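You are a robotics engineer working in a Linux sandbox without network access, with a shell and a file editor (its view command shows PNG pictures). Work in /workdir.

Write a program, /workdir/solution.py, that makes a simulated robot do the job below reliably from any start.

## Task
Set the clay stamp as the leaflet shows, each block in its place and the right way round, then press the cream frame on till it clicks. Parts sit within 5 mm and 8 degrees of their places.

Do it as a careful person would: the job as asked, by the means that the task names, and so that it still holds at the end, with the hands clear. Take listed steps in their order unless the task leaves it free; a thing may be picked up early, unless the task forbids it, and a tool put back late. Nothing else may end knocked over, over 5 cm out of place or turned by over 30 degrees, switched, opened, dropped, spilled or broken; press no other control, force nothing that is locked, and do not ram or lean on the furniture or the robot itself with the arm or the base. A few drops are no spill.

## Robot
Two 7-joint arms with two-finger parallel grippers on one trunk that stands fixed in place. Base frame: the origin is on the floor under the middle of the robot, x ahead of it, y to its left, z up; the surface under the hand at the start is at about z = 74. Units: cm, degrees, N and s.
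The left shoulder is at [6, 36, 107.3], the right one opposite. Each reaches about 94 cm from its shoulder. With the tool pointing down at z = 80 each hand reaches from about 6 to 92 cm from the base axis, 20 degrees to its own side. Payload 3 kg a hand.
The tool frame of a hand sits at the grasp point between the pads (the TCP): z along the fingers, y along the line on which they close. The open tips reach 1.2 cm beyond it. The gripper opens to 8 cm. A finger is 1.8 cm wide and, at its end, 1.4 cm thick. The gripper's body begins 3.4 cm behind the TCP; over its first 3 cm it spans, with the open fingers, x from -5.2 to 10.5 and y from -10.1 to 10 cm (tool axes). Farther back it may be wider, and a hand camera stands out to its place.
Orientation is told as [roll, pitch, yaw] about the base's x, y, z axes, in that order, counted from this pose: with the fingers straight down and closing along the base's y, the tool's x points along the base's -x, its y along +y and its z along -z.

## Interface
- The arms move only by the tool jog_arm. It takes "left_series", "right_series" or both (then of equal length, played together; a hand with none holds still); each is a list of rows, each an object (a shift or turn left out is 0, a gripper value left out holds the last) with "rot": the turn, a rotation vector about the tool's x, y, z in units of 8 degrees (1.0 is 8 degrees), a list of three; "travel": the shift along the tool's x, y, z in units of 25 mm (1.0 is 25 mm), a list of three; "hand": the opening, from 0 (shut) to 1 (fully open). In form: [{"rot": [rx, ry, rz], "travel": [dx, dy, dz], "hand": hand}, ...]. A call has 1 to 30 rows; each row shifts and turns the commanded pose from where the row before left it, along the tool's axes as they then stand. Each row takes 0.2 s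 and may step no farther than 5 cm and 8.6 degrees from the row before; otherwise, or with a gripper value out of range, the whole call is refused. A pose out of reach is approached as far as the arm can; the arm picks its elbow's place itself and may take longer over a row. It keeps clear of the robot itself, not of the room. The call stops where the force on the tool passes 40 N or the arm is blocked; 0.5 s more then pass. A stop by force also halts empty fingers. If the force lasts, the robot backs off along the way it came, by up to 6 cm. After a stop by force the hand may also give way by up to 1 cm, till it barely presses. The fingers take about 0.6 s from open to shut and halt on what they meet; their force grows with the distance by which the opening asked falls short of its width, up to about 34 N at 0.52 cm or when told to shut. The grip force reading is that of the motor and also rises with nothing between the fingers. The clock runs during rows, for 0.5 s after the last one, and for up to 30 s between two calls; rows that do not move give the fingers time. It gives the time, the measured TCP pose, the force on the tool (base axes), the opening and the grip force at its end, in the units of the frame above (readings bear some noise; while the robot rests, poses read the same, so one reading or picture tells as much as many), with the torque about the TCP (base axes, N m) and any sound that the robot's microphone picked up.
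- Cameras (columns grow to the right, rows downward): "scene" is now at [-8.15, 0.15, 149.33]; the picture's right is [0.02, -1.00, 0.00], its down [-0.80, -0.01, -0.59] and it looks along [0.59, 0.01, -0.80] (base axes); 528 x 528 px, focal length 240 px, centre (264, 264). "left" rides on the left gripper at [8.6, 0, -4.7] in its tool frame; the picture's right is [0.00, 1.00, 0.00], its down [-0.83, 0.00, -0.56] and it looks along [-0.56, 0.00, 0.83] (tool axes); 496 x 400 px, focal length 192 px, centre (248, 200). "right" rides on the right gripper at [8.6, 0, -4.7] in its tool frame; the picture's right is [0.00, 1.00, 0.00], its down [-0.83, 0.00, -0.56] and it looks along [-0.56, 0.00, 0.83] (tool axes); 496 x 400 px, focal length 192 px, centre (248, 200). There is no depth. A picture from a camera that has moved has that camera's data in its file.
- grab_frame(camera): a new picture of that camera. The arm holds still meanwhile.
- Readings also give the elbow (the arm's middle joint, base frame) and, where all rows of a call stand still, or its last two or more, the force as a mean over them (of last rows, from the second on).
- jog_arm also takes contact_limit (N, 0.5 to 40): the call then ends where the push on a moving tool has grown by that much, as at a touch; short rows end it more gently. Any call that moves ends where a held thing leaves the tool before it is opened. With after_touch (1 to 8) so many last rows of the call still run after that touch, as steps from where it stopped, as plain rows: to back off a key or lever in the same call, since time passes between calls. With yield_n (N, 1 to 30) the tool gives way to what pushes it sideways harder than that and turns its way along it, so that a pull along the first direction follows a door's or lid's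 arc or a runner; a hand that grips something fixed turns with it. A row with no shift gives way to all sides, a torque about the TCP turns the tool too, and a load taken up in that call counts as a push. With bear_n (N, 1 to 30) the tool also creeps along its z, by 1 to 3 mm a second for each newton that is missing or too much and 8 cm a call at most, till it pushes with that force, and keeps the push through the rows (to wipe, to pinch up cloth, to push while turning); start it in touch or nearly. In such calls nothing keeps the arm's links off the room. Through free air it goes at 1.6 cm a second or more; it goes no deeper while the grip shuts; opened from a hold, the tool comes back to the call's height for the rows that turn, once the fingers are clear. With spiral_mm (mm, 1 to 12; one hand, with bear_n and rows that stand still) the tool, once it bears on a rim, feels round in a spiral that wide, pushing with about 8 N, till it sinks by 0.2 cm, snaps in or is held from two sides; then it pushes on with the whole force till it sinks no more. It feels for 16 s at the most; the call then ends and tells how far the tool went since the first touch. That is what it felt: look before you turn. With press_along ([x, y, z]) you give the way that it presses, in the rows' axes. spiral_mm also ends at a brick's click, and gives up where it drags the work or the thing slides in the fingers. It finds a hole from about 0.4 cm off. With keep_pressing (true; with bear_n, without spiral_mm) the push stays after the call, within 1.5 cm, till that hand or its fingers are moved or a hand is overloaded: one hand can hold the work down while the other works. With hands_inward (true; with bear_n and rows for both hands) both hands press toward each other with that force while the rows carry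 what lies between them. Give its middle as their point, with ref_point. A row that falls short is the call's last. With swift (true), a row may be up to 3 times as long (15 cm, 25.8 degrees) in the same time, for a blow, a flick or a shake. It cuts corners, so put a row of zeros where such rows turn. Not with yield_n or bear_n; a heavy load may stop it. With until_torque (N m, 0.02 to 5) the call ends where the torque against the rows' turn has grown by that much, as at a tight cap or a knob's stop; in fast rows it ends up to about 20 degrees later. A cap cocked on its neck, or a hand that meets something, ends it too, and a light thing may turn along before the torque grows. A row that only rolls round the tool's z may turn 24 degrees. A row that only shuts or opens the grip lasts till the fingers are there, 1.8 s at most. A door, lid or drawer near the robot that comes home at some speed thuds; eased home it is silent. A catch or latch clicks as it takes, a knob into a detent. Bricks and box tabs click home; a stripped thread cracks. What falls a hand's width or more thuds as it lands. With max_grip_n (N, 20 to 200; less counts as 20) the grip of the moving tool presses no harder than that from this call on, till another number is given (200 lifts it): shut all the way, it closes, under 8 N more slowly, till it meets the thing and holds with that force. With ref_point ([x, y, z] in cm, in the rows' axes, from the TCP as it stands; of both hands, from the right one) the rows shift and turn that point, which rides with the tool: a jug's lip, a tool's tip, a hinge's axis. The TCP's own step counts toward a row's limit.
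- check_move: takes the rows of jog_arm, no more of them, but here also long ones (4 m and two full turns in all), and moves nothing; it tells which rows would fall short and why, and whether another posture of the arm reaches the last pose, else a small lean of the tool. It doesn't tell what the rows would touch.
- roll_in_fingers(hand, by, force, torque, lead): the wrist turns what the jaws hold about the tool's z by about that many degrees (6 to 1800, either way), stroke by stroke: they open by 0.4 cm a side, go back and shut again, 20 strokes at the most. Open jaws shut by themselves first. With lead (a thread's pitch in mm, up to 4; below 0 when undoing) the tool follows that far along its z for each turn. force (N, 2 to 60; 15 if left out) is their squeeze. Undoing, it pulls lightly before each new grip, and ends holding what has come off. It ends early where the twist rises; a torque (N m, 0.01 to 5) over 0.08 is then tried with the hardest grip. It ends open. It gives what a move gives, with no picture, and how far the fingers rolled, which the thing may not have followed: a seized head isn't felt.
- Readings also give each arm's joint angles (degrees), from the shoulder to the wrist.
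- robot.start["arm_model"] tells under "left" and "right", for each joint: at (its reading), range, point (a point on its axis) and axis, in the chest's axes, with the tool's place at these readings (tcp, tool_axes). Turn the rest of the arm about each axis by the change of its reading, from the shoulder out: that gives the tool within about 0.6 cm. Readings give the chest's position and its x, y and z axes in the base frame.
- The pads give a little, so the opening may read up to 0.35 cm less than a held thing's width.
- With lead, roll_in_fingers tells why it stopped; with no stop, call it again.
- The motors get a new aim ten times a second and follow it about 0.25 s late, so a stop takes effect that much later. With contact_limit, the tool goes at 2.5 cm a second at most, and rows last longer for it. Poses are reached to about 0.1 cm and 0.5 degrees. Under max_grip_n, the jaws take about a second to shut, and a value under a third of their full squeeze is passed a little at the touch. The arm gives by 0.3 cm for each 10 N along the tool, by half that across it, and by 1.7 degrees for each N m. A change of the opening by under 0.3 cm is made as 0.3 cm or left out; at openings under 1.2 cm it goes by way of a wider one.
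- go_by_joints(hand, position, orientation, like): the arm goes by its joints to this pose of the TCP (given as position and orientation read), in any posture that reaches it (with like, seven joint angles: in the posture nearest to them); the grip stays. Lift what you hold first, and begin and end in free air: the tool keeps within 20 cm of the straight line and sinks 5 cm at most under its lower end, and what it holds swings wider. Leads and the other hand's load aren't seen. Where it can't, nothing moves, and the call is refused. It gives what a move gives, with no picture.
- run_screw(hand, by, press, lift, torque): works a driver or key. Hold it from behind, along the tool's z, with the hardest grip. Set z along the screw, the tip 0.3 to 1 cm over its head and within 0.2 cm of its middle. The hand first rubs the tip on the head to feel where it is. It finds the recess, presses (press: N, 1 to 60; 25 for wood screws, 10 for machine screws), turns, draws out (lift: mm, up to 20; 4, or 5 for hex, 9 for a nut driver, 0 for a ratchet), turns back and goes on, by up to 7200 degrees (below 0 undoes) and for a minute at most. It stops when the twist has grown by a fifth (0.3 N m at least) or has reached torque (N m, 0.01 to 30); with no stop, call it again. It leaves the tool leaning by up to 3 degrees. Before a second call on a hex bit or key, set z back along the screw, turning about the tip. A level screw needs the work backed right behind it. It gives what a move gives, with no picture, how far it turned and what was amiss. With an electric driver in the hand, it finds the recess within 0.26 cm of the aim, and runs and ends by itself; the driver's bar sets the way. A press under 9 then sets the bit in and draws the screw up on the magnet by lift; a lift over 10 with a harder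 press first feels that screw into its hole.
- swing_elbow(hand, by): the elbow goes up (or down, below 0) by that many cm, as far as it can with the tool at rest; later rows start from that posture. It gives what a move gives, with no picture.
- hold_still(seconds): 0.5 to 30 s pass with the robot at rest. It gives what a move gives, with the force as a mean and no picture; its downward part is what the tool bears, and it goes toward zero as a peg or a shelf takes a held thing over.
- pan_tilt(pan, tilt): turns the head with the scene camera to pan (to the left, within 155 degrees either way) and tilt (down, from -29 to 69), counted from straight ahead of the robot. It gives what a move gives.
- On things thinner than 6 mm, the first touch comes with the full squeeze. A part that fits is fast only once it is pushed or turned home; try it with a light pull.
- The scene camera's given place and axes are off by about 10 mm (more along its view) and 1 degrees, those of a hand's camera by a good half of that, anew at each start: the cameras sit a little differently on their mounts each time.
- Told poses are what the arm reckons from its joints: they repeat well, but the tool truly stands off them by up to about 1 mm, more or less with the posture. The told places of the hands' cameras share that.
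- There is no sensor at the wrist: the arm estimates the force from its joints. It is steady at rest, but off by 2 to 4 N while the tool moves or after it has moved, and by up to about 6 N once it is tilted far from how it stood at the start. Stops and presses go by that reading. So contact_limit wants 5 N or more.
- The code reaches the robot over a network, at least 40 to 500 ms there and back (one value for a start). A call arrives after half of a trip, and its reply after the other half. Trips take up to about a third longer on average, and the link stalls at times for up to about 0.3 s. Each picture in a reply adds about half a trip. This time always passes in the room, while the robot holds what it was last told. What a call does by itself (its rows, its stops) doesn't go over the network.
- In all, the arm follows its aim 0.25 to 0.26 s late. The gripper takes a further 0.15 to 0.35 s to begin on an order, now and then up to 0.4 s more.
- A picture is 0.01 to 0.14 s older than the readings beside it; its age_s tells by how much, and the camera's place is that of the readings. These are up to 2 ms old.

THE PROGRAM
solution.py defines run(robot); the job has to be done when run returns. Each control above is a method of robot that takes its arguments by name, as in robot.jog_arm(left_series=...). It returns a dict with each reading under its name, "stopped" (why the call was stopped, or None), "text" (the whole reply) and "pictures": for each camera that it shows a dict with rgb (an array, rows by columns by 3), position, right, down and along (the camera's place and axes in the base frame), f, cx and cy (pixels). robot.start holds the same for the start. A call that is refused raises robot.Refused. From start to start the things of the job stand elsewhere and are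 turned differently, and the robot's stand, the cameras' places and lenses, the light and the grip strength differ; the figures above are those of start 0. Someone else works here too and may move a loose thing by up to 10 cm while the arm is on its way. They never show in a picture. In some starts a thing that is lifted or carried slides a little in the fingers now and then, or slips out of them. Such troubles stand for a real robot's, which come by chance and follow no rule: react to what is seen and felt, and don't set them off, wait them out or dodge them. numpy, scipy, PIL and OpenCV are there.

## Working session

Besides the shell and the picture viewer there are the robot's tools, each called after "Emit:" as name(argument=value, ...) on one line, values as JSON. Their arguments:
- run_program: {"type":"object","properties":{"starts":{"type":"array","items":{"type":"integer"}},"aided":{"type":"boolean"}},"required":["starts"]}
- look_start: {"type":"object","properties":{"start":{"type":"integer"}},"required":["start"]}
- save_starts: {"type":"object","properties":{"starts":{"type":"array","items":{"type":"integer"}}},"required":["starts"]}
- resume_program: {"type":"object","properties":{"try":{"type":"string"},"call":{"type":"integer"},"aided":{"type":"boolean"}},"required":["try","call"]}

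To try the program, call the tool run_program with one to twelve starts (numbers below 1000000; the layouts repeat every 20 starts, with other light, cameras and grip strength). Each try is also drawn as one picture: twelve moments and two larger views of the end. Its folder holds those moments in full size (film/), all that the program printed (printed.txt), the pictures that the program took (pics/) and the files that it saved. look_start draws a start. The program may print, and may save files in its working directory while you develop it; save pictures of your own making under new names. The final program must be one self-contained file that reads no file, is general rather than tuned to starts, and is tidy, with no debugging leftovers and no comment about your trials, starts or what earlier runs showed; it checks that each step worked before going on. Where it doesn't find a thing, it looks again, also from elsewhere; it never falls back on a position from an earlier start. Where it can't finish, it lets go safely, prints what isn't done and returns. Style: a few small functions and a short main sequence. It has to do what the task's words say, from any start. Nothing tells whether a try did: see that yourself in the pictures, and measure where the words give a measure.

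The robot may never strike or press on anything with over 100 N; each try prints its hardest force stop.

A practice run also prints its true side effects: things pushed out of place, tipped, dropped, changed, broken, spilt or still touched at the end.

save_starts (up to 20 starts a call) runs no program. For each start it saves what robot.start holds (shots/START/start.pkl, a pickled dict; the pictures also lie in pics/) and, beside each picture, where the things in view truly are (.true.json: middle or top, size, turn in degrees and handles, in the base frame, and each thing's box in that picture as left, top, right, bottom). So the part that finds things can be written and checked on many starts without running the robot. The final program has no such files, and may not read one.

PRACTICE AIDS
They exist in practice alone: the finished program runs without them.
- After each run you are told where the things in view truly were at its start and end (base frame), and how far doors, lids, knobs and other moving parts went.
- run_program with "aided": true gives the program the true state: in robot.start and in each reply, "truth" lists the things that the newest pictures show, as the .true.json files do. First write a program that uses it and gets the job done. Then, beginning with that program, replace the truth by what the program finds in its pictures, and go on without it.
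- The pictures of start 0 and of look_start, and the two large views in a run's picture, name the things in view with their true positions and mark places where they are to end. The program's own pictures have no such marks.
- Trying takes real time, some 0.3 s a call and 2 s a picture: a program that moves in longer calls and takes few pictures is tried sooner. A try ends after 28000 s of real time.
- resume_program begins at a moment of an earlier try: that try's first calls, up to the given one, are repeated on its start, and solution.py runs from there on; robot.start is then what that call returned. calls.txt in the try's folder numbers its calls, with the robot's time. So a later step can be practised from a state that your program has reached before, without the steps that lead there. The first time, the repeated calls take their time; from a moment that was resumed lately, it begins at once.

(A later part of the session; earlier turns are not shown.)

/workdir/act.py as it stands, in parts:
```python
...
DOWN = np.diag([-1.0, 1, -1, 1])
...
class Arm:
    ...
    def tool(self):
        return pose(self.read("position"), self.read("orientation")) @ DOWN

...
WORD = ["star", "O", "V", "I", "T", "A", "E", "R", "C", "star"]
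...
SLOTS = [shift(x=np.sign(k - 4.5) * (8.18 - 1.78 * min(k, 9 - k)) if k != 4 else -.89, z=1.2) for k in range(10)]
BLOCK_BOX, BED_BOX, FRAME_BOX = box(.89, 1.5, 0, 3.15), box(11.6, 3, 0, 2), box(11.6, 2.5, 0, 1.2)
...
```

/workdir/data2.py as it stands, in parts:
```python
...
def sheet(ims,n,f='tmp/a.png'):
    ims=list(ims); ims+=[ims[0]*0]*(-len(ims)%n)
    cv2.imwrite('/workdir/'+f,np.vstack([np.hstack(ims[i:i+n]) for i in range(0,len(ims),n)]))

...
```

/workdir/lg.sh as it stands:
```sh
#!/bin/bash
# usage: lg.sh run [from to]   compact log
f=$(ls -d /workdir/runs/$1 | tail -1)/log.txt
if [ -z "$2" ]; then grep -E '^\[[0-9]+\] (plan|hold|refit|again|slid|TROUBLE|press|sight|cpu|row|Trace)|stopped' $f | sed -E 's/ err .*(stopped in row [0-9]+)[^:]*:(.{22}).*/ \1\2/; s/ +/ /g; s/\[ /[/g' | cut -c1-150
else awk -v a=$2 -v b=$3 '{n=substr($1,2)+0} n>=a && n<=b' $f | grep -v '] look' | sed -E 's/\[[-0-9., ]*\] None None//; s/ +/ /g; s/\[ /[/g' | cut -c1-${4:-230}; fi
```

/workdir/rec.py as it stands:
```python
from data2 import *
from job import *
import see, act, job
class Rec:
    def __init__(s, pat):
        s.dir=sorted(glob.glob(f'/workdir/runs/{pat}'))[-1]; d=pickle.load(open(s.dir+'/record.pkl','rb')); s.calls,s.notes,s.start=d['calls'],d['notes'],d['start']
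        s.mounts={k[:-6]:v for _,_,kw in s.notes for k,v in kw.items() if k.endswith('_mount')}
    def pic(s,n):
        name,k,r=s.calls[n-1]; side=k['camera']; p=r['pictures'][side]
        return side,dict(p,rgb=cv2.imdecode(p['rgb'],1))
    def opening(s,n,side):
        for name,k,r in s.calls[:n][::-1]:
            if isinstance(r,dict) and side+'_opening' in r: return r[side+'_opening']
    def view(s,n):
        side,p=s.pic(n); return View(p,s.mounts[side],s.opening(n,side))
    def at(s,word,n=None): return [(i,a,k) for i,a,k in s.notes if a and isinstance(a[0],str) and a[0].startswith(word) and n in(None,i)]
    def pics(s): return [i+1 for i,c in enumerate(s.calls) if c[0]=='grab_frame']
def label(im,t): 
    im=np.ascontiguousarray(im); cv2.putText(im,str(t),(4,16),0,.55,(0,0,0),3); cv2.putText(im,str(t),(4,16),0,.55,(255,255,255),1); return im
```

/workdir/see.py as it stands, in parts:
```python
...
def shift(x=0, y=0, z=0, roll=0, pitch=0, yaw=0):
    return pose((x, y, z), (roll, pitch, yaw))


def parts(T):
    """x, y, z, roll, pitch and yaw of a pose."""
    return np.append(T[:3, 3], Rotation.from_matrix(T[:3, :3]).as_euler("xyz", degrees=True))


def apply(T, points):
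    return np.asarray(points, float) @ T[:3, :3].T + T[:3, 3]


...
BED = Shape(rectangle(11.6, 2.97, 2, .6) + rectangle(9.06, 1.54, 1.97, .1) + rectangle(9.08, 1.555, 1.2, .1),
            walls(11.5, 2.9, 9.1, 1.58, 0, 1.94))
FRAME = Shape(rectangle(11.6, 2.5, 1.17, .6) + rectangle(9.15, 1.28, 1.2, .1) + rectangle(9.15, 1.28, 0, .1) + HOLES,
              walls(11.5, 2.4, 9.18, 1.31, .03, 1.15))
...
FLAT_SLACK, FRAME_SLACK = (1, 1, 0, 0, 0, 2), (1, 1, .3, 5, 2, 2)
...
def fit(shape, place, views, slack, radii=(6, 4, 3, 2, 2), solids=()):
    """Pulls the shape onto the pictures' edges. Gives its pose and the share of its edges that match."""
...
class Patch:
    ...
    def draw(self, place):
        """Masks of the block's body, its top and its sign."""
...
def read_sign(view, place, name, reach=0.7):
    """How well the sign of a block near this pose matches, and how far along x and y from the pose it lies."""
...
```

Emit:
resume_program(try="010_start13", call=310)

```text
start 13: the program ran to its end; ended at 754 s after 129 calls; force stops 0; side effects: none; picture: runs/011_start13/film.png
truly, at the start (base frame, cm): steel stamp bed middle [51.5, 1.7, 75.6], turned 101.0 degrees; star block middle [64.4, 18.0, 75.6], turned -28.0 degrees; letter block middle [45.8, -34.9, 75.6], turned -23.0 degrees; letter block middle [43.4, 14.2, 75.6], turned 8.0 degrees; letter block middle [63.2, -30.7, 75.6], turned 40.0 degrees; letter block middle [60.3, 31.5, 75.6], turned -97.0 degrees; letter block middle [42.4, -7.8, 75.6], turned -55.0 degrees; letter block middle [61.1, 25.1, 75.6], turned 151.0 degrees; letter block middle [53.8, -28.9, 75.6], turned 15.0 degrees; letter block middle [43.9, 35.3, 75.6], turned -140.0 degrees; star block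 middle [48.1, -28.2, 75.6], turned -90.0 degrees; keeper frame middle [66.5, 1.7, 75.8], turned -111.0 degrees; frame rest middle [66.5, 1.7, 74.6], turned -111.0 degrees; stamp leaflet middle [89.6, -11.7, 87.3], turned -80.0 degrees
truly, at the end (base frame, cm): steel stamp bed middle [51.5, 1.7, 75.6], turned 101.0 degrees; star block middle [50.0, 9.7, 76.8], turned -79.0 degrees; letter block middle [50.4, 7.9, 76.8], turned 101.0 degrees; letter block middle [50.7, 6.2, 76.8], turned 101.0 degrees; letter block middle [51.1, 4.4, 76.8], turned 101.0 degrees; letter block middle [51.4, 2.7, 76.8], turned 101.0 degrees; letter block middle [51.7, 0.9, 76.8], turned 101.0 degrees; letter block middle [52.1, -1.0, 76.8], turned 101.0 degrees; letter block middle [52.4, -2.7, 76.8], turned 101.0 degrees; letter block middle [52.8, -4.5, 76.8], turned 101.0 degrees; star block middle [53.1, -6.2, 76.8], turned -79.0 degrees; keeper frame middle [51.5, 1.7, 76.7], turned -79.0 degrees; small clay petal middle [62.8, 67.8, 77.5], turned -90.0 degrees; spacer tube middle [51.5, -80.8, 81.5], turned -90.0 degrees; clay candle seat middle [69.7, 65.2, 76.1], turned -90.0 degrees
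the hand fell short of its aim
no hand can take the star
no hand can take the star
no hand can take the star
no hand can take the star
```

```bash
cd /workdir && ./lg.sh 011_start13 16 62 420 | grep -v -E "\] (row|locate)"; ./lg.sh 011_start13 56 56 | head -0; grep -A12 "press" runs/011_start13/log.txt | head -30
```

```text
[16] move right [55.4 2.49 84. 0. 0. -168.9 ] err [0.04 0.06 -0.07 0.2 0.1 -0.2 ] F [0.8, -0.5, 2.3] 7.96 
[17] refit bed [-0.05 -0.08 0. 0. 0. 0.54] 0.53
[17] bed [51.56 1.69 74. 0. 0. 101.64] frame [66.35 1.92 75.37 0.44 -0.07 69.43]
[17] blocks
[18] move right [55.48 2.5 84. 0. 0. -168.36] err [-0.07 0.01 0.05 -0.3 -0.2 0.04] F [0.8, -0.8, 2.1] 7.96 
[19] refit bed [-0.02 -0.01 0. 0. 0. -0.18] 0.68
[19] plan frame right [-1.5 0. 1.35 0. 0. 0. ] direct
[20] move right [65.83 0.51 82.32 0.44 -0.07 69.43] err [-0.02 0.09 -0.05 -0.06 -0.13 -0.08] F [-0.2, 0.7, 1.5] 6.95 
[21] sight frame [66.59 1.67 75.25 0.29 0.04 69.56] 0.78
[21] plan frame right [-1.5 0. 1.35 0. 0. 0. ] direct
[22] move right [66.07 0.26 80.7 0.29 0.04 69.56] err [-0.02 0.07 -0. 0.19 -0.24 -0.44] F [0.2, 0.9, -0.5] 6.95 
[23] move right [66.07 0.26 76.6 0.29 0.04 69.56] err [0.02 0.07 -0.03 0.19 -0.24 -0.44] F [0.2, 0.4, 1.3] 6.95 
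[24] fingers 4.95 33.80 
[25] move right [66.07 0.26 82.2 0.29 0.04 69.56] err [0.03 0. 0.09 0.09 -0.14 -0.44] F [1.7, 0.7, -1.5] 4.95 
[26] move right [42.86 -3.16 81.55 0. 0. 101.47] err [0.09 0.08 0.1 0.4 0.1 -0.23] F [0.6, 0.2, -0.1] 4.95 
[27] hold frame [0.04 -0.03 -0.03 0.07 0.15 -0.28] 0.65
[27] refit bed [0.07 -0.18 0. 0. 0. -0.02] 0.35
[28] move right [52.02 0.26 81.17 -0.07 -0.15 101.72] err [-0.02 0. -0.01 -0.07 0.15 0.02] F [0.3, -0.8, 0.5] 4.95 
[29] again [0. 0. 0. 0. 0. -0.]
[30] move right [52.02 0.26 77.37 -0.07 -0.15 101.72] err [-0.04 0.09 -0.86 -0.17 0.05 -0.18] F [0.6, -1.8, 0.4] 4.95 [26.8, 34.5, 10.8, 118.0, -12.5, 28.7, -55.1] stopped in row 12 (right hand): the force on the tool changed by as much as was asked; the commanded pose now lies on the row's line, as far along as the tool got None
[32] press time_s: 572.2
[34] fingers 5.96 0.10 
[35] move right [51.94 0.21 83.08 0.24 -0.07 101.61] err [-0.08 -0.01 1.1 0.03 -0.03 -0.09] F [0.2, -0.4, 0.0] 5.96 
[35] TROUBLE the hand fell short of its aim
[36] move left [40. 42. 100. 0. 0. 0.] err [0. -0.07 -0.01 0.2 -0.1 0.4 ] F [-0.7, 0.4, -0.3] 7.98 
[38] move right [51.93 0.29 82.5 0.2 -0.1 101.7 ] err [0.02 0. 0.04 0. 0.1 0. ] F [0.1, -0.2, -1.2] 5.96 
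[40] move right [40. -42. 100. -0. 0. 0.] err [-0.12 -0.15 0.24 -0.4 -0.4 -0. ] F [0.3, 2.1, -0.5] 7.96 
[41] move left [50.46 21.53 104.99 0. 26.92 0. ] err [-0.15 -0.07 0.01 0.1 -0.12 0. ] F [-1.3, 0.6, 0.3] 7.98 
[43] move left [66.74 20.6 102.75 -0. 9.56 0. ] err [-0.08 -0.11 0.01 0.18 0.04 0.1 ] F [-0.1, -0.6, -0.1] 7.98 
[45] move left [56.54 12.89 98.1 -0. -10.76 0. ] err [-0.04 -0.03 0.05 -0.08 -0.04 0.1 ] F [-1.0, 1.0, -1.1] 7.98 
[47] move left [40. 42. 100. 0. 0. -0.] err [-0.12 -0.06 0.05 0.2 0.1 0.1 ] F [-0.6, 0.0, 1.4] 7.98 
[48] move right [49.94 -23.56 104.74 0. 24.43 0. ] err [-0.07 -0.21 0.05 -0.08 -0.13 -0.27] F [0.1, -0.5, 0.3] 7.96 
[50] move right [66.29 -19.29 102.38 -0. 9.35 -0. ] err [-0.01 0.03 0.17 -0.34 0.15 -0.39] F [0.6, -0.5, 0.1] 7.96 
[52] move right [57.57 -13.56 96.91 -0. -9.51 -0. ] err [0.02 0.04 0.17 -0.35 -0.09 -0.3 ] F [-0.5, 0.1, 1.1] 7.96 
[53] leaflet [80.42 -12.87 74. 0. 0. -80.4 ] 0.52
[54] move right [55.73 0.45 84. 0. 0. -168.83] err [0. -0.03 0.05 0.1 0.4 -0.43] F [0.5, -0.3, 0.7] 7.96 
[55] refit bed [0.07 -0.11 0. 0. 0. -0. ] 0.59
[55] bed [51.89 -0.24 74. 0. 0. 101.17] frame [51.63 1.72 75.75 -6.41 1.63 101.14]
[55] blocks star [90.9 -42.78 -12.41] star [92.06 61.53 59.57]
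[55] TROUBLE no hand can take the star
[56] move left [40. 42. 100. 0. 0. -0.] err [-0.04 -0.09 0.05 0.2 0. 0.1 ] F [-0.7, 0.5, -0.8] 7.98 
[58] move right [55.81 0.48 83.95 -0.11 0.35 -168.6 ] err [-0.09 0.01 0.01 -0.01 0.05 -0. ] F [0.4, -0.2, 1.0] 7.96 
[60] move right [40. -42. 100. 0. 0. -0.] err [-0.07 -0.05 -0.1 0. 0.1 -0.1 ] F [0.7, 0.0, -0.5] 7.96 
[61] move left [48.34 23.33 104.15 0. 23.96 0. ] err [-0.22 0.05 0.06 -0.2 -0.16 -0.46] F [-0.8, 1.2, 1.3] 7.98 
[32] press time_s: 572.2
left_position: [39.94, 41.91, 100.04]
left_orientation: [-0.1, -0.2, -0.4]
left_force: [-0.5, 0.7, 0.6]
left_mean force: [-0.57, 0.73, 0.61]
left_moment: [-0.04, 0.24, -0.11]
left_opening: 7.98
left_grip_force: 0.0
left_joint angles: [-1.4, -31.4, -9.0, 160.3, -5.8, 50.8, -5.8]
left_elbow: [-3.6, 37.1, 138.5]
right_position: [51.87, 0.22, 77.52]
right_orientation: [0.2, -0.1, 101.7]
right_force: [-10.7, -10.5, 27.0]
```

```bash
cd /workdir && grep -A24 "press" runs/011_start13/log.txt | tail -13; cat > v11.py <<'EOF'
from rec import *
r=Rec('011_start13'); B=shift(51.5,1.7,74,yaw=101.3)
print(r.calls[31][2].keys())
sheet([label(draw(r.view(n),[],k=1.5),n) for n in (27,29,31,33)]+[label(draw(r.view(n),[],k=1.5),n) for n in (55,19)],2)
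EOF
python v11.py
```

```text
right_force: [-10.7, -10.5, 27.0]
right_mean force: [-10.45, -10.24, 25.22]
right_moment: [-0.01, 0.27, -0.04]
right_opening: 4.95
right_grip_force: 34.1
right_joint angles: [26.9, 35.5, 10.6, 117.6, -12.7, 28.2, -54.8]
right_elbow: [27.6, -23.4, 128.29]
right joints allow a turn about the tool's z of: [220.0, -180.0]
chest position: [-0.07, -0.01, 107.28]
chest axes: [[1.0, 0.0, 0.0007], [0.0, 1.0, 0.0002], [-0.0007, -0.0002, 1.0]]
head pan, tilt: [-1.8, 49.0]
heard: snap [-0.01  0.16  0.14  0.27  0.05 -0.02]
[33] look right tool-aim [ 0.03 -0.06  0.04 -0.03  0.03  0.09] tool-reading [ 0.03 -0.06  0.04 -0.03  0.03  0.09]
dict_keys(['stopped', 'text', 'time_s', 'left_position', 'left_orientation', 'left_force', 'left_mean force', 'left_moment', 'left_opening', 'left_grip_force', 'left_joint angles', 'left_elbow', 'right_position', 'right_orientation', 'right_force', 'right_mean force', 'right_moment', 'right_opening', 'right_grip_force', 'right_joint angles', 'right_elbow', "right joints allow a turn about the tool's z of", 'chest position', 'chest axes', 'head pan, tilt', 'heard', 'pictures'])
```

View /workdir/tmp/a.png

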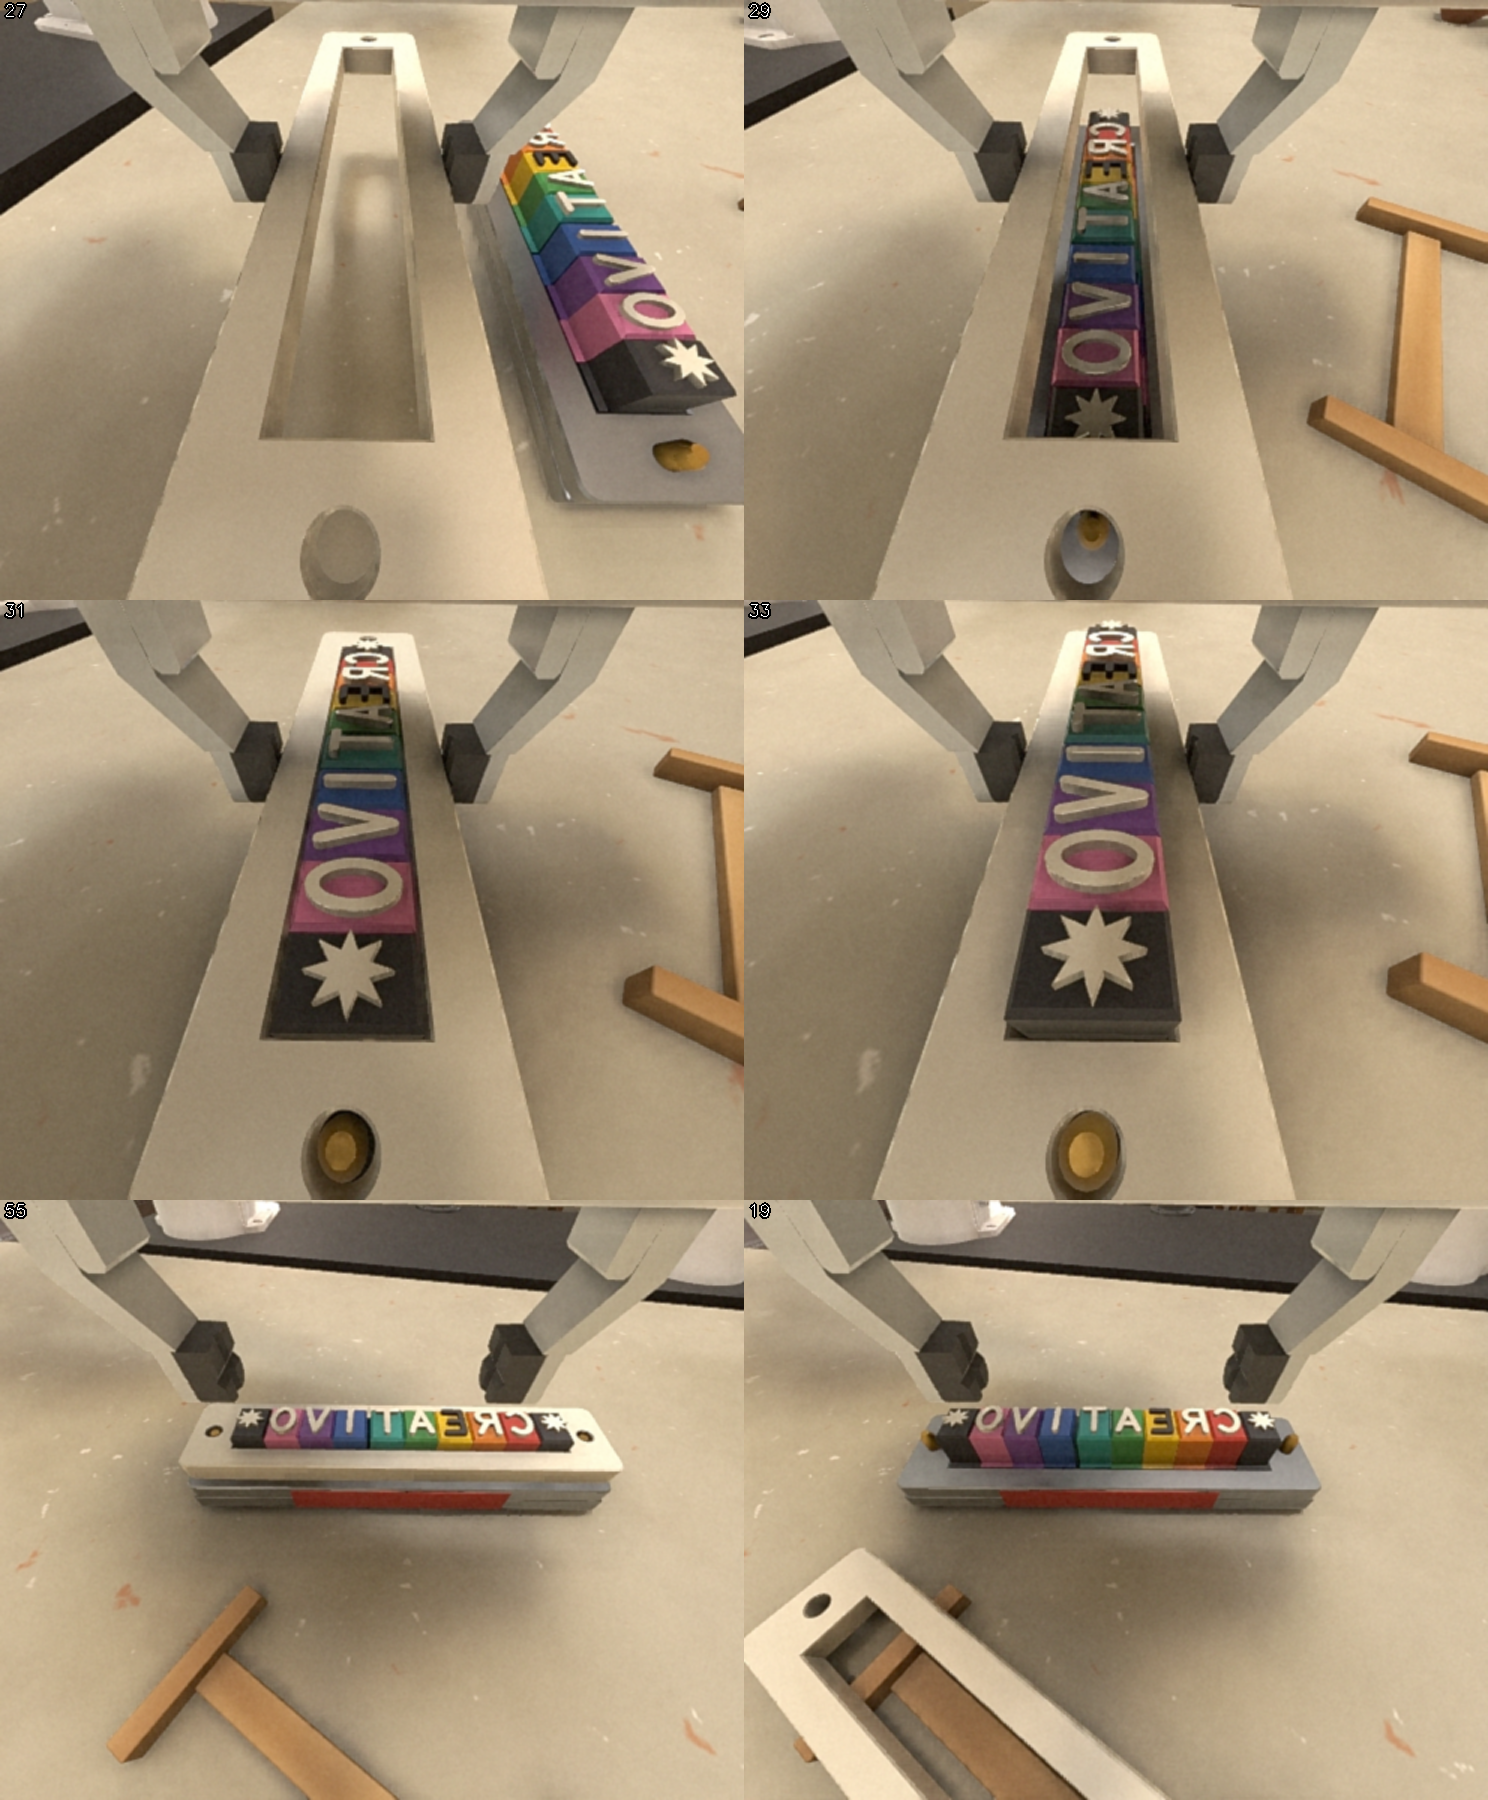

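```bash
cd /workdir && cat > v12.py <<'EOF'
from rec import *
r=Rec('011_start13'); B=shift(51.5,1.7,74,yaw=101.3)
for n in (29,31,33):
    v=r.view(n); print(n,apply(inv(B),v.camera[:3,3]),' '.join('%s %.2f(%.2f,%.2f)'%(name[0],*read_sign(v,B@SLOTS[k],name)) for k,name in enumerate(WORD)))
    G=shift(-1.5,0,1.35)@DOWN; P=v.tool@inv(G); Q,m=fit(FRAME,P,[v],(1, .1, .3, .5, 2, .3), (10, 6, 4, 3, 2)); print(parts(inv(P)@Q),m,parts(inv(B)@Q))
v=r.view(55)
for z in (2,2.1,2.5,2.9):
    Q,m=fit(FRAME,B@shift(z=z),[v],(.05,.05,.5,.1,2,.1),solids=[(B@S,[BLOCK_BOX]) for S in SLOTS]); print(z,parts(inv(B)@Q),m)
print(fit(BED,B,[v],FLAT_SLACK,solids=[(B@shift(z=2),[FRAME_BOX])]))
EOF
python v12.py
```

```text
29 [-9.82 -0.65 11.8 ] s 0.21(-0.05,-0.20) O 0.73(-0.05,-0.10) V 0.88(-0.10,-0.25) I 0.85(-0.05,-0.20) T 0.81(-0.05,-0.15) A 0.83(-0.15,-0.15) E 0.76(-0.50,-0.15) R 0.87(-0.15,-0.20) C 0.91(-0.20,-0.15) s 0.57(-0.10,-0.15)
[ 0.03 -0.03 -0.03  0.03  0.18 -0.26] 0.682145269773728 [ 0.01 -0.29  5.8   0.06  0.19  0.04]
31 [-9.81 -0.6   8.8 ] s 0.84(0.00,-0.25) O 0.80(0.05,-0.20) V 0.90(0.00,-0.25) I 0.85(0.00,-0.20) T 0.84(0.05,-0.20) A 0.67(-0.10,-0.20) E 0.60(-0.70,-0.25) R 0.89(-0.15,-0.20) C 0.93(-0.15,-0.20) s 0.54(-0.05,-0.20)
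[ 0.03 -0.03 -0.03  0.04  0.14 -0.25] 0.6725033799483936 [ 0.03 -0.21  2.82  0.15  0.08  0.22]
33 [-9.85 -0.53  8.09] s 0.82(0.00,-0.20) O 0.76(0.05,-0.20) V 0.86(0.00,-0.25) I 0.81(-0.05,-0.25) T 0.48(0.05,-0.30) A 0.30(-0.05,-0.20) E 0.55(-0.70,-0.20) R 0.79(-0.10,-0.20) C 0.84(-0.15,-0.20) s 0.71(0.10,-0.15)
[ 0.03 -0.03  0.01 -0.04  0.01 -0.15] 0.5602165273062609 [-0.02 -0.15  2.14  0.2  -0.06  0.16]
2 [-0.06 -0.07  2.04  0.02  0.31  0.02] 0.7450015986914399
2.1 [-0.03 -0.11  2.09  0.02  0.21  0.  ] 0.7777871155110427
2.5 [-0.01 -0.02  2.39  0.   -0.85  0.01] 0.2611845470071637
2.9 [-0.01 -0.01  2.83  0.    1.06  0.01] 0.14758271898861303
(array([[-0.19, -0.98,  0.  , 51.49],
       [ 0.98, -0.19,  0.  ,  1.7 ],
       [ 0.  ,  0.  ,  1.  , 74.  ],
       [ 0.  ,  0.  ,  0.  ,  1.  ]]), np.float64(0.4074958416163284))
```

```bash
cd /workdir && ls && wc -l see.py act.py job.py solution.py
```

```text
act.py
ba.py
build.py
cal.pkl
cal0.pkl
cal2.pkl
cal3.py
data.py
data2.py
devtail.py
dims.py
job.py
lg.sh
lib0.py
lib1.py
m2.py
meas.py
pics
rec.py
runs
see.py
shots
solution.py
start0
t1.py
t10.py
t11.py
t12.py
t13.py
t2.py
t3.py
t4.py
t5.py
t6.py
t7.py
t8.py
t9.py
tmp
u1.py
u2.py
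u3.py
u4.py
u5.py
u6.py
v1.py
v10.py
v11.py
v12.py
v2.py
v3.py
v4.py
v5.py
v6.py
v7.py
v8.py
v9.py
vis.py
  419 see.py
  326 act.py
  178 job.py
  965 solution.py
 1888 total
```

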